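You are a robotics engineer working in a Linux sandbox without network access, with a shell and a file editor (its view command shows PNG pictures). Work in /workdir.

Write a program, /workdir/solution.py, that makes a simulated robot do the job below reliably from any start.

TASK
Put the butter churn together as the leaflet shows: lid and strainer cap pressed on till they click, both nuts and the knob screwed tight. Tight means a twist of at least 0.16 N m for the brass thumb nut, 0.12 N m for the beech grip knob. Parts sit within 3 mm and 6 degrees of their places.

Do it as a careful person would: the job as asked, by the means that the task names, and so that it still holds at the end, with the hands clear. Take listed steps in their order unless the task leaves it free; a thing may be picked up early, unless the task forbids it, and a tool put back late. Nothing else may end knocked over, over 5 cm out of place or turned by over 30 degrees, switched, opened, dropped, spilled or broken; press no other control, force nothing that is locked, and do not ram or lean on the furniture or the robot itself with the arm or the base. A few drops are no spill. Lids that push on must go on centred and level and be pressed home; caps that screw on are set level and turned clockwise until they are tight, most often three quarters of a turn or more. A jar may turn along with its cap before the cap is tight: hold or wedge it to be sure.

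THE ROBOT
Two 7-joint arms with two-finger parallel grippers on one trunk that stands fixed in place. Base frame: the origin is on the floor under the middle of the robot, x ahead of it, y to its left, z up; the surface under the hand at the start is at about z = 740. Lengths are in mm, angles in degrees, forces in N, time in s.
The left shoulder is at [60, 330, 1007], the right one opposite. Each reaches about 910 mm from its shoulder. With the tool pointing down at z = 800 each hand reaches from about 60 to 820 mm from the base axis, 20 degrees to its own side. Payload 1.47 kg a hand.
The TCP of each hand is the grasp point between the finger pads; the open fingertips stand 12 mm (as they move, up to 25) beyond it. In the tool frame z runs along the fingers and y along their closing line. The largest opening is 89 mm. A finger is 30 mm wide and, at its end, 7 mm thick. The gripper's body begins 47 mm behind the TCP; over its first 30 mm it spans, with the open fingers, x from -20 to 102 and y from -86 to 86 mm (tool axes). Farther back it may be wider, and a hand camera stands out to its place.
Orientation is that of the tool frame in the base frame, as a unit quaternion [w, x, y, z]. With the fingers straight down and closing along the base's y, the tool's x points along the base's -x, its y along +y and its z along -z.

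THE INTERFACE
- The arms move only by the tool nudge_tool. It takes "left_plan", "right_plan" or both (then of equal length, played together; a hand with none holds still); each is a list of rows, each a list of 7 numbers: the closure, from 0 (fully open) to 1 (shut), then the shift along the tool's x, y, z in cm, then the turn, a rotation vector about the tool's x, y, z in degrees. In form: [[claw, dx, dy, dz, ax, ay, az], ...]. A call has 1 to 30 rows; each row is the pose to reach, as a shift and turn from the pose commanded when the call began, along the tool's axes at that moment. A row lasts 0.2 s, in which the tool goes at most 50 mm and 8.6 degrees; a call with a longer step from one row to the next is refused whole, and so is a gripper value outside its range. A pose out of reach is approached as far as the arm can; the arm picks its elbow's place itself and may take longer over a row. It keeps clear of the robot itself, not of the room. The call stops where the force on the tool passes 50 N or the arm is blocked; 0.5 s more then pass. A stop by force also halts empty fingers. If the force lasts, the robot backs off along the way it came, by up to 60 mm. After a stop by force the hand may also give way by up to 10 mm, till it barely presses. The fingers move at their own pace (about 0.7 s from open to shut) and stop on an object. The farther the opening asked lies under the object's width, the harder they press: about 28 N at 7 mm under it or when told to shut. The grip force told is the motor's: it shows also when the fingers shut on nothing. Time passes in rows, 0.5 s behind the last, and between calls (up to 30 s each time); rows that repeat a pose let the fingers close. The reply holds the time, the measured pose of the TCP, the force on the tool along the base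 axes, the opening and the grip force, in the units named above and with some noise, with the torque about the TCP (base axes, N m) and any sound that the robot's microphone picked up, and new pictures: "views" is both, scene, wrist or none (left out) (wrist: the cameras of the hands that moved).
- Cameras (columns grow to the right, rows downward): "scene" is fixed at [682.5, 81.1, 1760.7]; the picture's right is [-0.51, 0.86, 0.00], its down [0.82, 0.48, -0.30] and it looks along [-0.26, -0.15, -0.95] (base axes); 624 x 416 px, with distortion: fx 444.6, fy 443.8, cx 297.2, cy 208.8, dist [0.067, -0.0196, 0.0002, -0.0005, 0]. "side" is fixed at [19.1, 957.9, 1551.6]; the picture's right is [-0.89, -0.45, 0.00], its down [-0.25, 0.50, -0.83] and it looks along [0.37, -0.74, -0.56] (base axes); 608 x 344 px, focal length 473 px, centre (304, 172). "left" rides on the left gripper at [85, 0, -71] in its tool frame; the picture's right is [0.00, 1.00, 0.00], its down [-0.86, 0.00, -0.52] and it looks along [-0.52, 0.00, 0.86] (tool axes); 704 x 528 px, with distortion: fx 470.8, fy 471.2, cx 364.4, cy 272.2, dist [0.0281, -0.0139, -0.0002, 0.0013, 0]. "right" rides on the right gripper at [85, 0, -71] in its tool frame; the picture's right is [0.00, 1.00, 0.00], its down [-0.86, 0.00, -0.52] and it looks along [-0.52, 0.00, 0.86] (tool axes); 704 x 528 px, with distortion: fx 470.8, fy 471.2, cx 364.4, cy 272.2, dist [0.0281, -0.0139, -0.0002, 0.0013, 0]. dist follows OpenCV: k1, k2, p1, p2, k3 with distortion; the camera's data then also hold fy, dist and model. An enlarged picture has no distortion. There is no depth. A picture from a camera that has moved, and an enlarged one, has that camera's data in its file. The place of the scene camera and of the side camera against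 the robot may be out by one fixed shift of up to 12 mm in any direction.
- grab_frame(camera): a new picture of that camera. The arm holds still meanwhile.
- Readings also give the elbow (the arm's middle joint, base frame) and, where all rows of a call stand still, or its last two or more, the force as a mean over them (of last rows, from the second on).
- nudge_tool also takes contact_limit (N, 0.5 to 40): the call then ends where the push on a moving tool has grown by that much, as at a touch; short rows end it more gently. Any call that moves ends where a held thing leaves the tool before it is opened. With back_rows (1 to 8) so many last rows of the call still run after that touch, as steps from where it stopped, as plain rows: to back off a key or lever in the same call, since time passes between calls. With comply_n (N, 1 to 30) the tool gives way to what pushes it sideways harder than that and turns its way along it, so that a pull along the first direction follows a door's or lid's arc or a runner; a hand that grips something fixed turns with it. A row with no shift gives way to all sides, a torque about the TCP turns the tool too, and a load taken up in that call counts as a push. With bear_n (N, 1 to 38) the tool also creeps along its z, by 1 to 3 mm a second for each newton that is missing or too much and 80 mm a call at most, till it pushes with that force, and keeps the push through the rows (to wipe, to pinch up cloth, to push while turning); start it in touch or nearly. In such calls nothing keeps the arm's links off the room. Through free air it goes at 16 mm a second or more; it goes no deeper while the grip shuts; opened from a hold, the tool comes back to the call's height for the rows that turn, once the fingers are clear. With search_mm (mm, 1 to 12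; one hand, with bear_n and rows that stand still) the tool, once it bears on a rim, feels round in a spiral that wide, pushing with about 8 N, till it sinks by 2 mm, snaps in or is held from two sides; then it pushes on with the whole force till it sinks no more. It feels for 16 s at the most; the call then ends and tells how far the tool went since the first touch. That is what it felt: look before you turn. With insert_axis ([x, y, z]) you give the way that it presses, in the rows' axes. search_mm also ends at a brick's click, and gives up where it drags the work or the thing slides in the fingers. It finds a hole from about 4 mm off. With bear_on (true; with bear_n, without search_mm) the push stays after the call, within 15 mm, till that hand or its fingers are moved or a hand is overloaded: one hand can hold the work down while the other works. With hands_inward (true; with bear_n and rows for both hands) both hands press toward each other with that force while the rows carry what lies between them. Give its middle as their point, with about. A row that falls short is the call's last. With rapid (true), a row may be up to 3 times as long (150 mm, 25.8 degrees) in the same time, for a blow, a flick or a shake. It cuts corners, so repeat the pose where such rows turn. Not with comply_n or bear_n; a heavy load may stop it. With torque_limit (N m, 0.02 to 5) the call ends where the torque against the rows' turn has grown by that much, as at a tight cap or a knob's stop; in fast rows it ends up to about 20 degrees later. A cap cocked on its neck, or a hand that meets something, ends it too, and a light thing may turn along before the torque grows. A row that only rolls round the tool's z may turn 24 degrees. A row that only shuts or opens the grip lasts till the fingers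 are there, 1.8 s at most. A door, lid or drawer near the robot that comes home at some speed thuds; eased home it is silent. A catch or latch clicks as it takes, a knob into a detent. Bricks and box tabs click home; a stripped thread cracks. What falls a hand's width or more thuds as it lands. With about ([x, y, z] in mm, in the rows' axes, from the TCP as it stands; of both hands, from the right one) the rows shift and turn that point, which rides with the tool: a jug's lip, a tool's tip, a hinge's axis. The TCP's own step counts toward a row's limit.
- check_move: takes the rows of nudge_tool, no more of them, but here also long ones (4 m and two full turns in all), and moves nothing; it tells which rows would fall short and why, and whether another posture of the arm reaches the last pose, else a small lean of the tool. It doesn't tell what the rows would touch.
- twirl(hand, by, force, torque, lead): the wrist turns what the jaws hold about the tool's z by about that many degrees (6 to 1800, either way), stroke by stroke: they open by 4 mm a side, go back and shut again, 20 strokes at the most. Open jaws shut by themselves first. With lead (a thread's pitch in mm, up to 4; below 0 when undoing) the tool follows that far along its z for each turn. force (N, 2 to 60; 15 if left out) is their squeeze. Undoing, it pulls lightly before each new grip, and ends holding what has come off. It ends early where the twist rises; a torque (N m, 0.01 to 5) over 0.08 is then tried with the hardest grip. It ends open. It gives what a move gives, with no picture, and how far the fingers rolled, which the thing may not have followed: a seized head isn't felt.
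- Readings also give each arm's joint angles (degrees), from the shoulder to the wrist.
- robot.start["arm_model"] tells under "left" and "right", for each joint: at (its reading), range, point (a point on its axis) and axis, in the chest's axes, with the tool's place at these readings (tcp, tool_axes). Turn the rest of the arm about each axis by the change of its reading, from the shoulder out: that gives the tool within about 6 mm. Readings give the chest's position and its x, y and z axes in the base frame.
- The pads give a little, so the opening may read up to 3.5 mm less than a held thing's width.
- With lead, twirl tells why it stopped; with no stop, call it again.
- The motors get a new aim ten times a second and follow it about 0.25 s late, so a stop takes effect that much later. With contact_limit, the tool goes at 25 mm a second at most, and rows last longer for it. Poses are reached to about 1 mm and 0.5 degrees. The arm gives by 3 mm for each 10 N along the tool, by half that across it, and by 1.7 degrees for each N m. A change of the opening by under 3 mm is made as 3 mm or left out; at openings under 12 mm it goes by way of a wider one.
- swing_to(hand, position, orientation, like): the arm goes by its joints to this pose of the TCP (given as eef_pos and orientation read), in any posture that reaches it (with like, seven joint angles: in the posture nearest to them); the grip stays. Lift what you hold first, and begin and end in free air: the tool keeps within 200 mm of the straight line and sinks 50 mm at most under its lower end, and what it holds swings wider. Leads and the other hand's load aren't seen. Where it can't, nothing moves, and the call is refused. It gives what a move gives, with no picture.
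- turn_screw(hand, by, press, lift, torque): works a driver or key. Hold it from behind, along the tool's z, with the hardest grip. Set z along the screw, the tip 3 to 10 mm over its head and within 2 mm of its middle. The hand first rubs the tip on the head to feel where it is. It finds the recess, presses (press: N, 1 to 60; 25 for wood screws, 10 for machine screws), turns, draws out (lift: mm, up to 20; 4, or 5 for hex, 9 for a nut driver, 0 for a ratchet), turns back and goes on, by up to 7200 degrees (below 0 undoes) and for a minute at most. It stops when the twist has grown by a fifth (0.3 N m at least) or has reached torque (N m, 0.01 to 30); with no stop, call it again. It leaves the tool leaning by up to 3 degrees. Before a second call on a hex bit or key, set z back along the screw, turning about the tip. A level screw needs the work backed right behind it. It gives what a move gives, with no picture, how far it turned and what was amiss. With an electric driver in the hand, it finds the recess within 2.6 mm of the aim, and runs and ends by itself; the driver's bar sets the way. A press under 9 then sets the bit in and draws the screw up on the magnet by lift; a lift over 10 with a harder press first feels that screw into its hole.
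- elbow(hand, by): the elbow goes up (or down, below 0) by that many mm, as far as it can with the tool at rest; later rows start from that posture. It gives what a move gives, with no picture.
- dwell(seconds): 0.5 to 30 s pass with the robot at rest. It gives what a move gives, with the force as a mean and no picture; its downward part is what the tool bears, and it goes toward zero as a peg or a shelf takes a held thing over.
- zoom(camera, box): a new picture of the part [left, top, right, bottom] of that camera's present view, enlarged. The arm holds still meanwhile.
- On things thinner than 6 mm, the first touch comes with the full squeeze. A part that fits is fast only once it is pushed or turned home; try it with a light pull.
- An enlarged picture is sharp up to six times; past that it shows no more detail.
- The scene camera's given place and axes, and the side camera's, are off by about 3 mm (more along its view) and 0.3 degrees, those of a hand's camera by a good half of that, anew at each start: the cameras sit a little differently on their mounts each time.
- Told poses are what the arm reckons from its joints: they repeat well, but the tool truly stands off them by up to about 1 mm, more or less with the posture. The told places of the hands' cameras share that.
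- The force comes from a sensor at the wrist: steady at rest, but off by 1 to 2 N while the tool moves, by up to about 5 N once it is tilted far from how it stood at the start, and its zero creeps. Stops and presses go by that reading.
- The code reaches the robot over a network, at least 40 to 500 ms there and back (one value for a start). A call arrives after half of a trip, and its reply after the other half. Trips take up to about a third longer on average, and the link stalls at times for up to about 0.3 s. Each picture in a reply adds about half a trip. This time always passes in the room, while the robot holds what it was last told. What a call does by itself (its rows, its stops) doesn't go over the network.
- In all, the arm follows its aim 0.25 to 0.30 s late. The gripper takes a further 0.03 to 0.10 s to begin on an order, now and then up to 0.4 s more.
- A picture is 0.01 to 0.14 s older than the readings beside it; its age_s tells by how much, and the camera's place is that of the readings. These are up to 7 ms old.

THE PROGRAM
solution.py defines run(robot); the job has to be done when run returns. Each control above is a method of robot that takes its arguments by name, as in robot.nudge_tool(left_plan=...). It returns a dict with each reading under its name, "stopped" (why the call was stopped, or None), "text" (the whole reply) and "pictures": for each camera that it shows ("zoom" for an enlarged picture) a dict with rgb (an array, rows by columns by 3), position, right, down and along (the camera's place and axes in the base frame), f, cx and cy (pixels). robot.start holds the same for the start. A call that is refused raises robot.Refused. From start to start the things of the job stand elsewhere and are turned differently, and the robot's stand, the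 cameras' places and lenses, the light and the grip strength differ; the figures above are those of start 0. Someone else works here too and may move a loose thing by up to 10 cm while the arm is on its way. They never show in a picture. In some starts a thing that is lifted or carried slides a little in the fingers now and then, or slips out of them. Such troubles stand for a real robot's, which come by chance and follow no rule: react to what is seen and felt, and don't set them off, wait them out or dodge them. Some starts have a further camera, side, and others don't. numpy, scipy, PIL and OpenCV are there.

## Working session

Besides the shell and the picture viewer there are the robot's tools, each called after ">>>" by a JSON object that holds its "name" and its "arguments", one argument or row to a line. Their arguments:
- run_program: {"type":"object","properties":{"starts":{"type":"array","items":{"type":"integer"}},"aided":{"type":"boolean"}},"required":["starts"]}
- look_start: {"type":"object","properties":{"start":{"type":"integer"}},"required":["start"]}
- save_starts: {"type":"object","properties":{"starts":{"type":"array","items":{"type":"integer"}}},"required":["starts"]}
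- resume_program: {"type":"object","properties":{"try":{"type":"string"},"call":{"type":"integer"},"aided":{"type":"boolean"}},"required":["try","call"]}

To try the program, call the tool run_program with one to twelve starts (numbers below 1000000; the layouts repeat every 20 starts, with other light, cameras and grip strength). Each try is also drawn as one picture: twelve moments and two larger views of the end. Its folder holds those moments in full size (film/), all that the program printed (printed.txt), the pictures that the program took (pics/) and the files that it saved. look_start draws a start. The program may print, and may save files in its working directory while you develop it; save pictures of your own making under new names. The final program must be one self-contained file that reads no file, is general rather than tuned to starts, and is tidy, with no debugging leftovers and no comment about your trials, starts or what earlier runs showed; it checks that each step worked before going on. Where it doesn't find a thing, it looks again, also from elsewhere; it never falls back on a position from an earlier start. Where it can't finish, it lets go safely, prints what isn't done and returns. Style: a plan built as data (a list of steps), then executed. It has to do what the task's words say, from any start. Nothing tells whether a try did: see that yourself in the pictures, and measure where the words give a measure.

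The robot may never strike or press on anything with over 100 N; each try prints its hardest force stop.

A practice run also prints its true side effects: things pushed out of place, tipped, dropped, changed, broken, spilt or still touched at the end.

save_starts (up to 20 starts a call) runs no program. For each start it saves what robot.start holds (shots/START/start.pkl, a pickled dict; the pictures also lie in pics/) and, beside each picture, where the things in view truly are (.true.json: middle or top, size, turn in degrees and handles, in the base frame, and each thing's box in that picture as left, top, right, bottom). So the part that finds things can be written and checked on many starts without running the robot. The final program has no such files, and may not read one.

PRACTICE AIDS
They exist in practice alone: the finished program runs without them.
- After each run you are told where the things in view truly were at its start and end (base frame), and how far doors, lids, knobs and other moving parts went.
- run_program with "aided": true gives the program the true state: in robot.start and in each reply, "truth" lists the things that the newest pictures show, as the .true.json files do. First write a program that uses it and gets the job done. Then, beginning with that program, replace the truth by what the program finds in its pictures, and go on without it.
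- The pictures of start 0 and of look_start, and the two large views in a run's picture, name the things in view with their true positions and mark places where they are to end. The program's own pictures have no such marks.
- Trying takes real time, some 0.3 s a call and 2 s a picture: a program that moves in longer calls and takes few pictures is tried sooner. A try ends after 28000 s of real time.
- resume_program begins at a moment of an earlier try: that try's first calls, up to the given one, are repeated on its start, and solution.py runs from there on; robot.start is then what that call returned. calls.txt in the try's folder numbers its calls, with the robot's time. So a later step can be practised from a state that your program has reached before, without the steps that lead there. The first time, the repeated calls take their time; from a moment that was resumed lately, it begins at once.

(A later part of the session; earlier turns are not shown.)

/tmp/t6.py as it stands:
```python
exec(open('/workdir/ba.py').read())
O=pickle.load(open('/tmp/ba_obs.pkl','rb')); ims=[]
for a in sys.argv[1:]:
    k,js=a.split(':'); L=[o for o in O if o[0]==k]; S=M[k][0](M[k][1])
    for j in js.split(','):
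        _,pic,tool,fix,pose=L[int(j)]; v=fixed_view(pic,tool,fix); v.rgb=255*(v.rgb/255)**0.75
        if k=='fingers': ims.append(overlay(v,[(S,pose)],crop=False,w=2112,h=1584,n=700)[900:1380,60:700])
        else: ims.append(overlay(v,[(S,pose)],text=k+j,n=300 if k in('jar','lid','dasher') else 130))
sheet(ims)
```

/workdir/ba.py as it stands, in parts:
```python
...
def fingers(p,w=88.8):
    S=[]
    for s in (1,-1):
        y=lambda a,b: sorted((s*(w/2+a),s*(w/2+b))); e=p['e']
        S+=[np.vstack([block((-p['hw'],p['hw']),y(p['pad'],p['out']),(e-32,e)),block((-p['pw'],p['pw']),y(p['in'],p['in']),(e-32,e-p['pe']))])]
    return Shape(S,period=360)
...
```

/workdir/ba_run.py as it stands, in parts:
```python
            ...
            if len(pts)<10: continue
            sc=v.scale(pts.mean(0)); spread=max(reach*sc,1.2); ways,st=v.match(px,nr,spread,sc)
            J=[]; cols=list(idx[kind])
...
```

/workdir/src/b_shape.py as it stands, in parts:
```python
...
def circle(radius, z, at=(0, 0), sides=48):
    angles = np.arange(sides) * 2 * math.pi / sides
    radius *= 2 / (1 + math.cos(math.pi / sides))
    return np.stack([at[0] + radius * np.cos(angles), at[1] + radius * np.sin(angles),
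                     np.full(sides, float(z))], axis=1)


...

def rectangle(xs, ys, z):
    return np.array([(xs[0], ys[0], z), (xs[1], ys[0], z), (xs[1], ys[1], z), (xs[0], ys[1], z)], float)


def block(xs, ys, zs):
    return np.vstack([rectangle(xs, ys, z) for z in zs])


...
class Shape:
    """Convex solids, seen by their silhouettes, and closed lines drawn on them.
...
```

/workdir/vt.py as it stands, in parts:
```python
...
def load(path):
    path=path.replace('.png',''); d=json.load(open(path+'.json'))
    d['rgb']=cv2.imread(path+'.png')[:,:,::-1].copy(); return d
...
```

View /tmp/m.png

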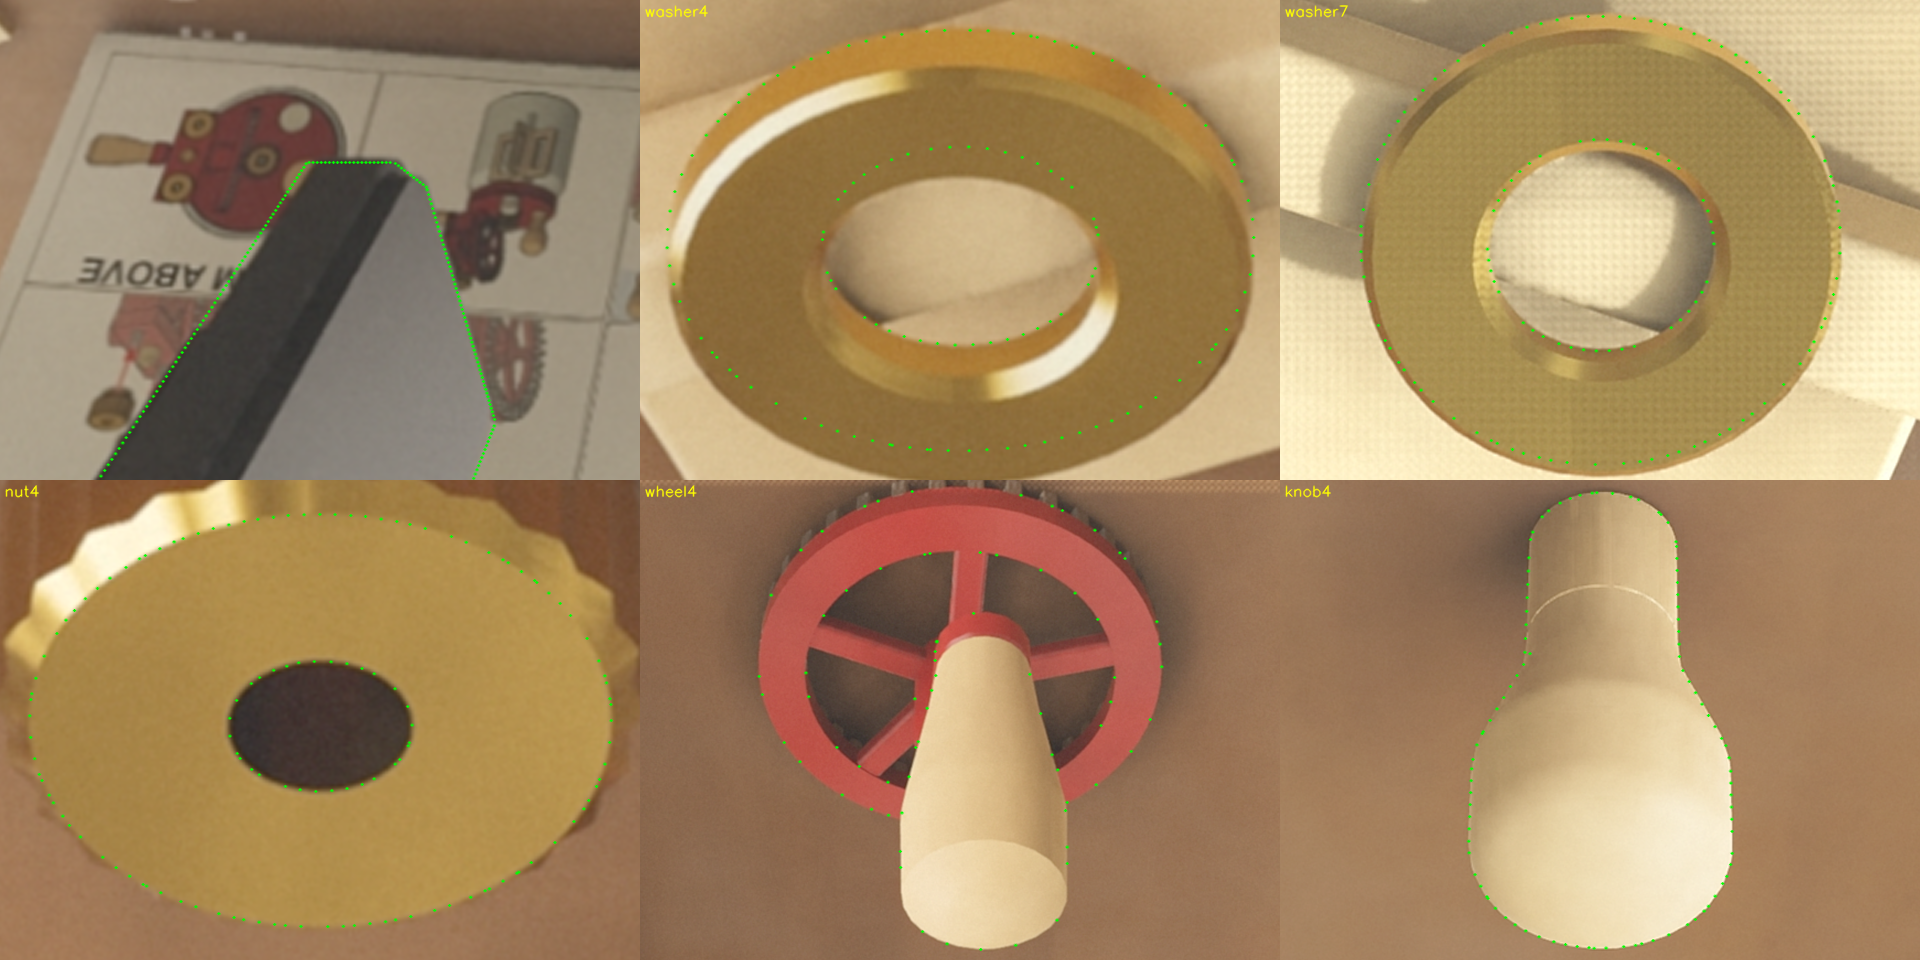

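```bash
cd /workdir; python3 - <<'EOF'
import re,json
s=open('src/b_shape.py').read()
s=s.replace('''def rectangle(''','''def ring(*profile, pieces=20):
    """A ring with this convex section of (radius, z) pairs, as a list of convex pieces."""
    corners = np.array([circle(radius, z, sides=pieces) for radius, z in profile])
    return [np.vstack([corners[:, k - 1], corners[:, k]]) for k in range(pieces)]


def rectangle(''',1)
open('src/b_shape.py','w').write(s)
s=open('ba.py').read()
s=s.replace("(e-32,e-p['pe']))])]","(e-32,e-p['pe']))]),block((-8,8),y(p['out'],p['rib']),(e-32,e-p['rz']))]")
s=re.sub(r"M\['fingers'\]=.*","M['fingers']=(fingers,dict(e=12.58,hw=13.46,pad=3.16,out=9.45,pw=13.41,pe=2.73,rib=14.1,rz=8,**{'in':-0.34}))",s)
s=re.sub(r"M\['washer'\]=.*","M['washer']=(lambda p:Shape(ring((p['ri'],p['z0']),(p['r'],p['z0']),(p['r'],p['z']),(p['r']-.7,p['h']),(p['ri']+.7,p['h']),(p['ri'],p['z']))),dict(r=11.5,z0=0,z=2.3,h=3,ri=5.5))",s)
open('ba.py','w').write(s)
j=json.load(open('ba.json')); 
for k in ('fingers','washer'): j['par'].pop(k)
json.dump(j,open('ba.json','w'))
s=open('ba_run.py').read()
s=s.replace("spread=max(reach*sc,1.2)","spread=max((min(reach,0.4) if kind=='fingers' else reach)*sc,1.2)")
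open('ba_run.py','w').write(s)
EOF
python3 ba_run.py 1.5 1 0.7 0.5 0.4 0.3 0.3 | tail -18 | head -17; python3 /tmp/t6.py fingers:0,5 washer:4
```

```text
6 {'fingers': 0.63, 'lid': 0.74, 'wheel': 0.81, 'dasher': 0.61, 'washer': 0.88, 'pinion': 0.87, 'bar': 0.92, 'nut': 0.9, 'cap': 0.93, 'knob': 0.88, 'jar': 0.39}
fingers {'e': 12.6, 'hw': 13.64, 'pad': 3.17, 'out': 9.1, 'pw': 13.45, 'pe': 2.55, 'rib': 14.24, 'rz': 7.8, 'in': -0.26}
lid {'r': 53.01, 'c0': 0.07, 'c1': 1.08, 'h': 15.74, 'br': 13.1, 'bh': 19.52, 'sr': 7.65, 'sh': 24.76, 'sx': -14.15, 'sy': -35.22, 'kr': 3.04, 'kh': 29.03, 'kx': -34.02, 'ky': 11.91, 'x0': 40.23, 'x1': 65.91, 'sl': 6.48, 'y': 35.18, 'z0': 40.24, 'z1': 59.27, 'z2': 70.39, 'ny': 11.14, 'th': 91.64, 'tx': 53.14, 'ty': 24.03, 'hr': 5.19}
wheel {'r': 40.07, 'z0': 4.44, 'z1': 9.22, 'hr': 9.0, 'hz': 26.11, 'br': 9.04, 'b0': 57.46, 'b1': 66.24, 'w0': 8.22, 'w1': 7.1, 'x': 51.94, 'a0': 60.15, 'a1': 64.27, 'er': 7.1, 'e1': 65.59, 'r0': 6.9, 'r1': 11.41, 'h1': 92.92, 'r2': 11.32, 'h2': 100.36, 'r3': 10.98, 'h3': 107.42, 'ri': 30.81}
dasher {'r': 37.5, 't': 3.02, 'z0': 26.53, 'z1': 92.66, 'wr': 8.5, 'wz': 115.08, 'sr': 4.98, 'sz': 142.73, 'q': 7.07, 'qz': 160.26, 'q1': 3.82, 'tz': 163.5}
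washer {'r': 11.52, 'z0': 0.85, 'z': 2.76, 'h': 3.05, 'ri': 5.54}
pinion {'root': 9.62, 'tip': 12.45, 'w0': 1.62, 'w1': 0.87, 'h': 15.79, 'q': 7.8}
bar {'x': 12.95, 'y': 34.94, 'z0': 0.72, 'h': 10.05, 'r': 5.97, 'z1': 17.31, 'r1': 4.2, 'z2': 19.23, 'hr': 3.65, 'hy': 23.96}
nut {'r1': 10.51, 'h': 17.32, 'hr': 3.32}
cap {'r': 11.53, 'z0': 0.04, 'c': 0.85, 'r1': 11.25, 'h': 15.68}
knob {'n': 9.24, 'f': 9.03, 'r0': 14.95, 'z0': 35.78, 'r1': 14.94, 'z1': 47.64, 'r2': 13.63, 'z2': 50.47, 'r3': 6.0, 'z3': 55.0}
jar {'r': 57.68, 'z0': 5.18, 'z1': 111.74, 'ro': 50.37, 'zo': 138.23, 'ri': 47.99, 'zi': 141.55, 'rf': 54.92, 'zf': 5.89, 'rs': 10.82, 'zs': 27.24, 'rh': 5.09}
[[ 1.2   2.27 -1.04 -0.04 -0.14 -0.18]
 [-0.88  0.76  1.8   0.14  0.06 -0.23]
 [ 2.08 -0.52  0.05  0.14 -0.17  0.02]
 [-1.4  -0.7   1.83 -0.03  0.12  0.08]] [ 0.14  0.09  0.1   0.02  0.   -0.02] [1.71 1.34 2.08 0.06 0.04 0.07]
jit [0.18 0.16 0.1  0.02 0.02 0.  ]
```

View /tmp/m.png

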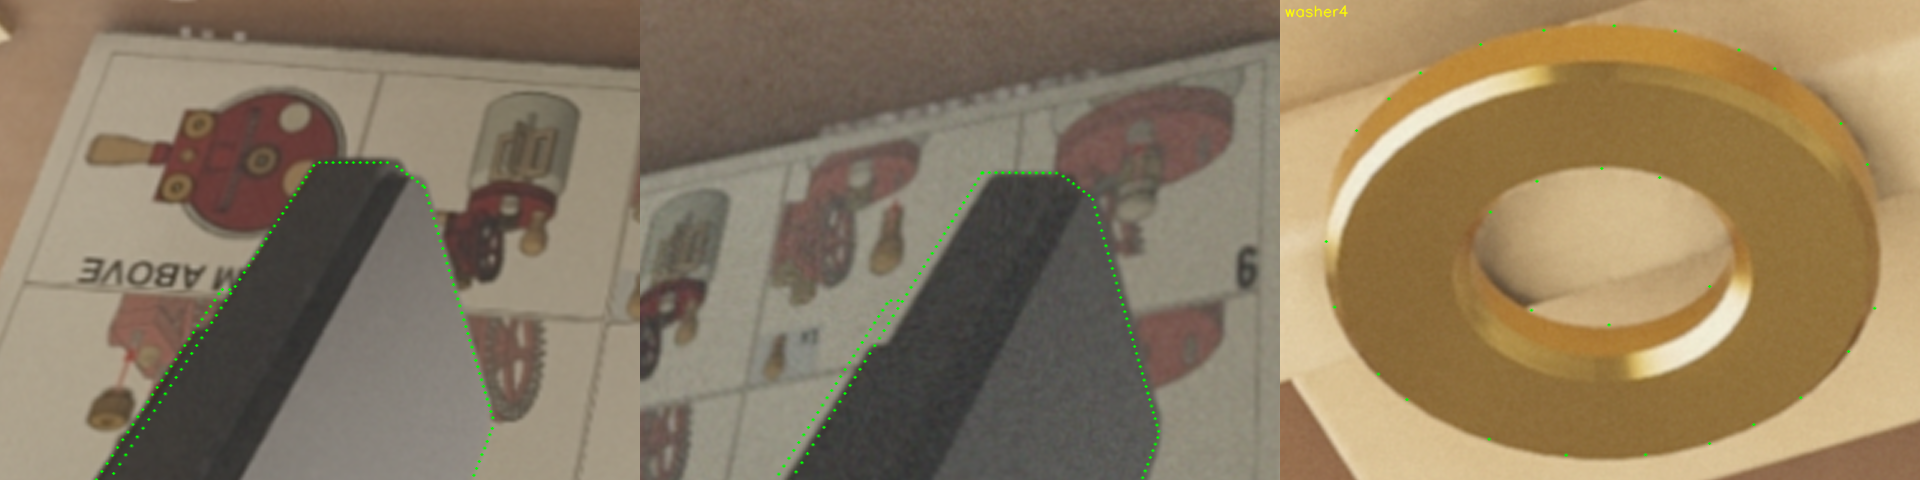

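```bash
cd /workdir; ls; wc -l src/*; cat src/a_head.py src/b_shape.py src/c_models.py
```

```text
ba.json
ba.py
ba_run.py
dev.py
lib0.py
mont.py
pics
proto0.py
runs
shots
solution.py
src
start0
tab.py
vt.py
   48 src/a_head.py
  102 src/b_shape.py
   42 src/c_models.py
  148 src/d_vision.py
  110 src/e_hand.py
  450 total
"""Puts the butter churn together in the order of its leaflet.

Parts are found by fitting their outlines to the pictures of the hand cameras. Lengths are
in mm and angles in degrees. A pose is a 4 x 4 matrix; a part's own frame has its origin in
the middle of its foot and z up.
"""
import math
from dataclasses import dataclass

import cv2
import numpy as np
from scipy.spatial import ConvexHull
from scipy.spatial.transform import Rotation

# ---------------------------------------------------------------- poses


def turned(axis, angle):
    pose = np.eye(4)
    pose[:3, :3] = Rotation.from_euler(axis, angle, degrees=True).as_matrix()
    return pose


def frame(x=0.0, y=0.0, z=0.0, yaw=0.0):
    pose = turned('z', yaw)
    pose[:3, 3] = x, y, z
    return pose


def apply(pose, points):
    return np.asarray(points, float) @ pose[:3, :3].T + pose[:3, 3]


def yaw_of(pose):
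    return math.degrees(math.atan2(pose[1, 0], pose[0, 0]))


def tilt_of(pose):
    return math.degrees(math.acos(min(1.0, pose[2, 2])))


def wrap(angle, period=360.0):
    return (angle + period / 2) % period - period / 2


inverse = np.linalg.inv
norm = np.linalg.norm

# ---------------------------------------------------------------- shapes


def circle(radius, z, at=(0, 0), sides=48):
    angles = np.arange(sides) * 2 * math.pi / sides
    radius *= 2 / (1 + math.cos(math.pi / sides))
    return np.stack([at[0] + radius * np.cos(angles), at[1] + radius * np.sin(angles),
                     np.full(sides, float(z))], axis=1)


def lathe(*profile, at=(0, 0), sides=32):
    """The corners of a round solid, from (radius, z) pairs."""
    return np.vstack([circle(radius, z, at, sides) for radius, z in profile])


def ring(*profile, pieces=20):
    """A ring with this convex section of (radius, z) pairs, as a list of convex pieces."""
    corners = np.array([circle(radius, z, sides=pieces) for radius, z in profile])
    return [np.vstack([corners[:, k - 1], corners[:, k]]) for k in range(pieces)]


def rectangle(xs, ys, z):
    return np.array([(xs[0], ys[0], z), (xs[1], ys[0], z), (xs[1], ys[1], z), (xs[0], ys[1], z)], float)


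def block(xs, ys, zs):
    return np.vstack([rectangle(xs, ys, z) for z in zs])


def square(side, z):
    return rectangle((-side / 2, side / 2), (-side / 2, side / 2), z)


def gear(z, teeth=12, root=8.9, tip=11.5):
    tooth = [(root, -1.45, z), (tip, -0.55, z), (tip, 0.55, z), (root, 1.45, z)]
    return np.vstack([apply(turned('z', k * 360 / teeth), tooth) for k in range(teeth)])


class Shape:
    """Convex solids, seen by their silhouettes, and closed lines drawn on them.

    Cores only hide what lies behind them. The shape looks the same after a turn by period
    about its z (0: after any turn).
    """

    def __init__(self, solids=(), lines=(), cores=(), period=0, clear=False):
        self.period, self.clear = period, clear
        planes, self.firsts, ends, faces, owners = [], [], [], [], []
        for index, corners in enumerate([*solids, *cores]):
            hull = ConvexHull(corners)
            own, face = np.unique(hull.equations.round(5), axis=0, return_inverse=True)
            face = face.ravel() + sum(map(len, planes))
            self.firsts.append(face.min())
            planes.append(own)
            for facet, neighbours in enumerate(hull.neighbors if index < len(solids) else ()):
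                for opposite, other in enumerate(neighbours):
                    if face[facet] < face[other]:
                        ends.append(corners[np.delete(hull.simplices[facet], opposite)])
                        faces.append((face[facet], face[other]))
                        owners.append(index)
        for line in lines:
            line = line + (0, 0, 0.1)
            ends += list(np.stack([line, np.roll(line, 1, axis=0)], axis=1))
            faces += [(0, 0)] * len(line)
            owners += [-1] * len(line)
        self.planes = np.vstack(planes)
        self.ends, self.faces, self.owners = np.array(ends), np.array(faces), np.array(owners)
        self.corners = np.vstack([*solids, *cores, *lines])
        self.middle = np.array([0, 0, (self.corners[:, 2].min() + self.corners[:, 2].max()) / 2])
        self.radius = norm(self.corners[:, :2], axis=1).max()

    def hides(self, eye, points, owners=None):
        """Which points lie behind the shape, as seen from the eye (all in its own frame)."""
        if self.clear or not len(points):
            return np.zeros(len(points), bool)
        slope = (points - eye) @ self.planes[:, :3].T
        along = -(self.planes[:, :3] @ eye + self.planes[:, 3]) / np.where(slope == 0, 1e-9, slope)
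        enter = np.maximum.reduceat(np.where(slope < 0, along, -np.inf), self.firsts, axis=1)
        leave = np.minimum.reduceat(np.where(slope < 0, np.inf, along), self.firsts, axis=1)
        hit = (enter < leave + 1e-4) & (enter < 1 + 1e-4) & (leave > 0)
        if owners is not None:
            hit &= np.arange(len(self.firsts)) != owners[:, None]
        return hit.any(axis=1)

    def outline(self, pose, view, count, others=()):
        """Points spread evenly over the visible edges, and the edges' directions there."""
        eye = apply(inverse(pose), view.eye)
        front = self.planes[:, :3] @ eye + self.planes[:, 3] > 0
        shown = (front[self.faces[:, 0]] != front[self.faces[:, 1]]) | (self.owners < 0)
        start, run = self.ends[shown, 0], self.ends[shown, 1] - self.ends[shown, 0]
        length = norm(np.cross(run, start - eye), axis=1) / ((start - eye) ** 2).sum(axis=1)
        marks = (np.arange(count) + 0.5) / count * length.sum()
        edge = np.searchsorted(length.cumsum(), marks)
        points = start[edge] + run[edge] * (1 - (length.cumsum()[edge] - marks) / length[edge])[:, None]
        seen = ~self.hides(eye, points, self.owners[shown][edge])
        points, run = apply(pose, points[seen]), run[edge][seen] @ pose[:3, :3].T
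        for shape, place in others:
            back = inverse(place)
            seen = ~shape.hides(apply(back, view.eye), apply(back, points))
            points, run = points[seen], run[seen]
        return points, run / norm(run, axis=1)[:, None]


STUDS = ((54, -24), (54, 24))
KNOB_STUD = (-34, 12)
STRAINER = (-14, -35)

SHAPES = {
    'jar': Shape(
        [lathe((58, 4), (58, 112), sides=48)],
        [circle(50.5, 142), circle(47, 142), circle(54, 8), circle(10, 28), circle(5.5, 28)],
        clear=True),
    'dasher': Shape(
        [block((-38, 38), (-2.5, 2.5), (27, 94.5)), block((-2.5, 2.5), (-38, 38), (27, 94.5)),
         lathe((8.5, 24.6), (8.5, 117)), lathe((5, 117), (5, 142)),
         np.vstack([square(7, 142), square(7, 160), square(3.5, 164)])],
        period=90),
    'lid': Shape(
        [lathe((54, 0), (54, 16), (53, 17), sides=64), lathe((13.5, 17), (13.5, 20.5)),
         lathe((8, 17), (8, 26), at=STRAINER), lathe((3, 17), (3, 30), at=KNOB_STUD, sides=16),
         block((41, 67), (5.5, 35), (59, 72)), block((41, 67), (-35, -5.5), (59, 72)),
         np.vstack([rectangle((41, 67), (-35, 35), 59), rectangle((41, 67), (-12, 12), 41)]),
         *[lathe((3, 72), (3, 92), at=stud, sides=16) for stud in STUDS]],
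        [circle(5.5, 20.5)],
        [block((41, 54), (-12, 12), (17, 41))],
        period=360),
    'washer': Shape([lathe((11.5, 0), (11.5, 3))], [circle(6, 3)]),
    'pinion': Shape([], [gear(16), square(7.8, 16)], [lathe((8.9, 0), (8.9, 16))], period=90),
    'wheel': Shape(
        [lathe((40, 4), (40, 9), sides=64), lathe((9, 9), (9, 26.5)), lathe((5, 26.5), (5, 54.5)),
         lathe((6, 54.5), (9, 57.5), (9, 66)), block((0, 52), (-8, 8), (60, 65.5)),
         lathe((7, 66), (11, 105), (10, 111), at=(52, 0))],
        [circle(31, 9)],
        period=360),
    'bar': Shape(
        [block((-13, 13), (-35, 35), (0, 10)), lathe((5.5, 10), (5.5, 17), (3.8, 19))],
        [circle(3.8, 10, (0, -24), 24), circle(3.8, 10, (0, 24), 24)],
        period=180),
    'nut': Shape([lathe((11.3, 5), (11.3, 16), (10.5, 17))], [circle(3.3, 17, sides=24)],
                 [lathe((8.3, 0), (8.3, 5))]),
    'cap': Shape([lathe((11.5, 0), (11.5, 15.5), (10, 17))]),
    'knob': Shape([lathe((9, 21), (15, 36), (15, 47), (12, 52.5), (6, 55)), lathe((9, 0), (9, 21))]),
}
```

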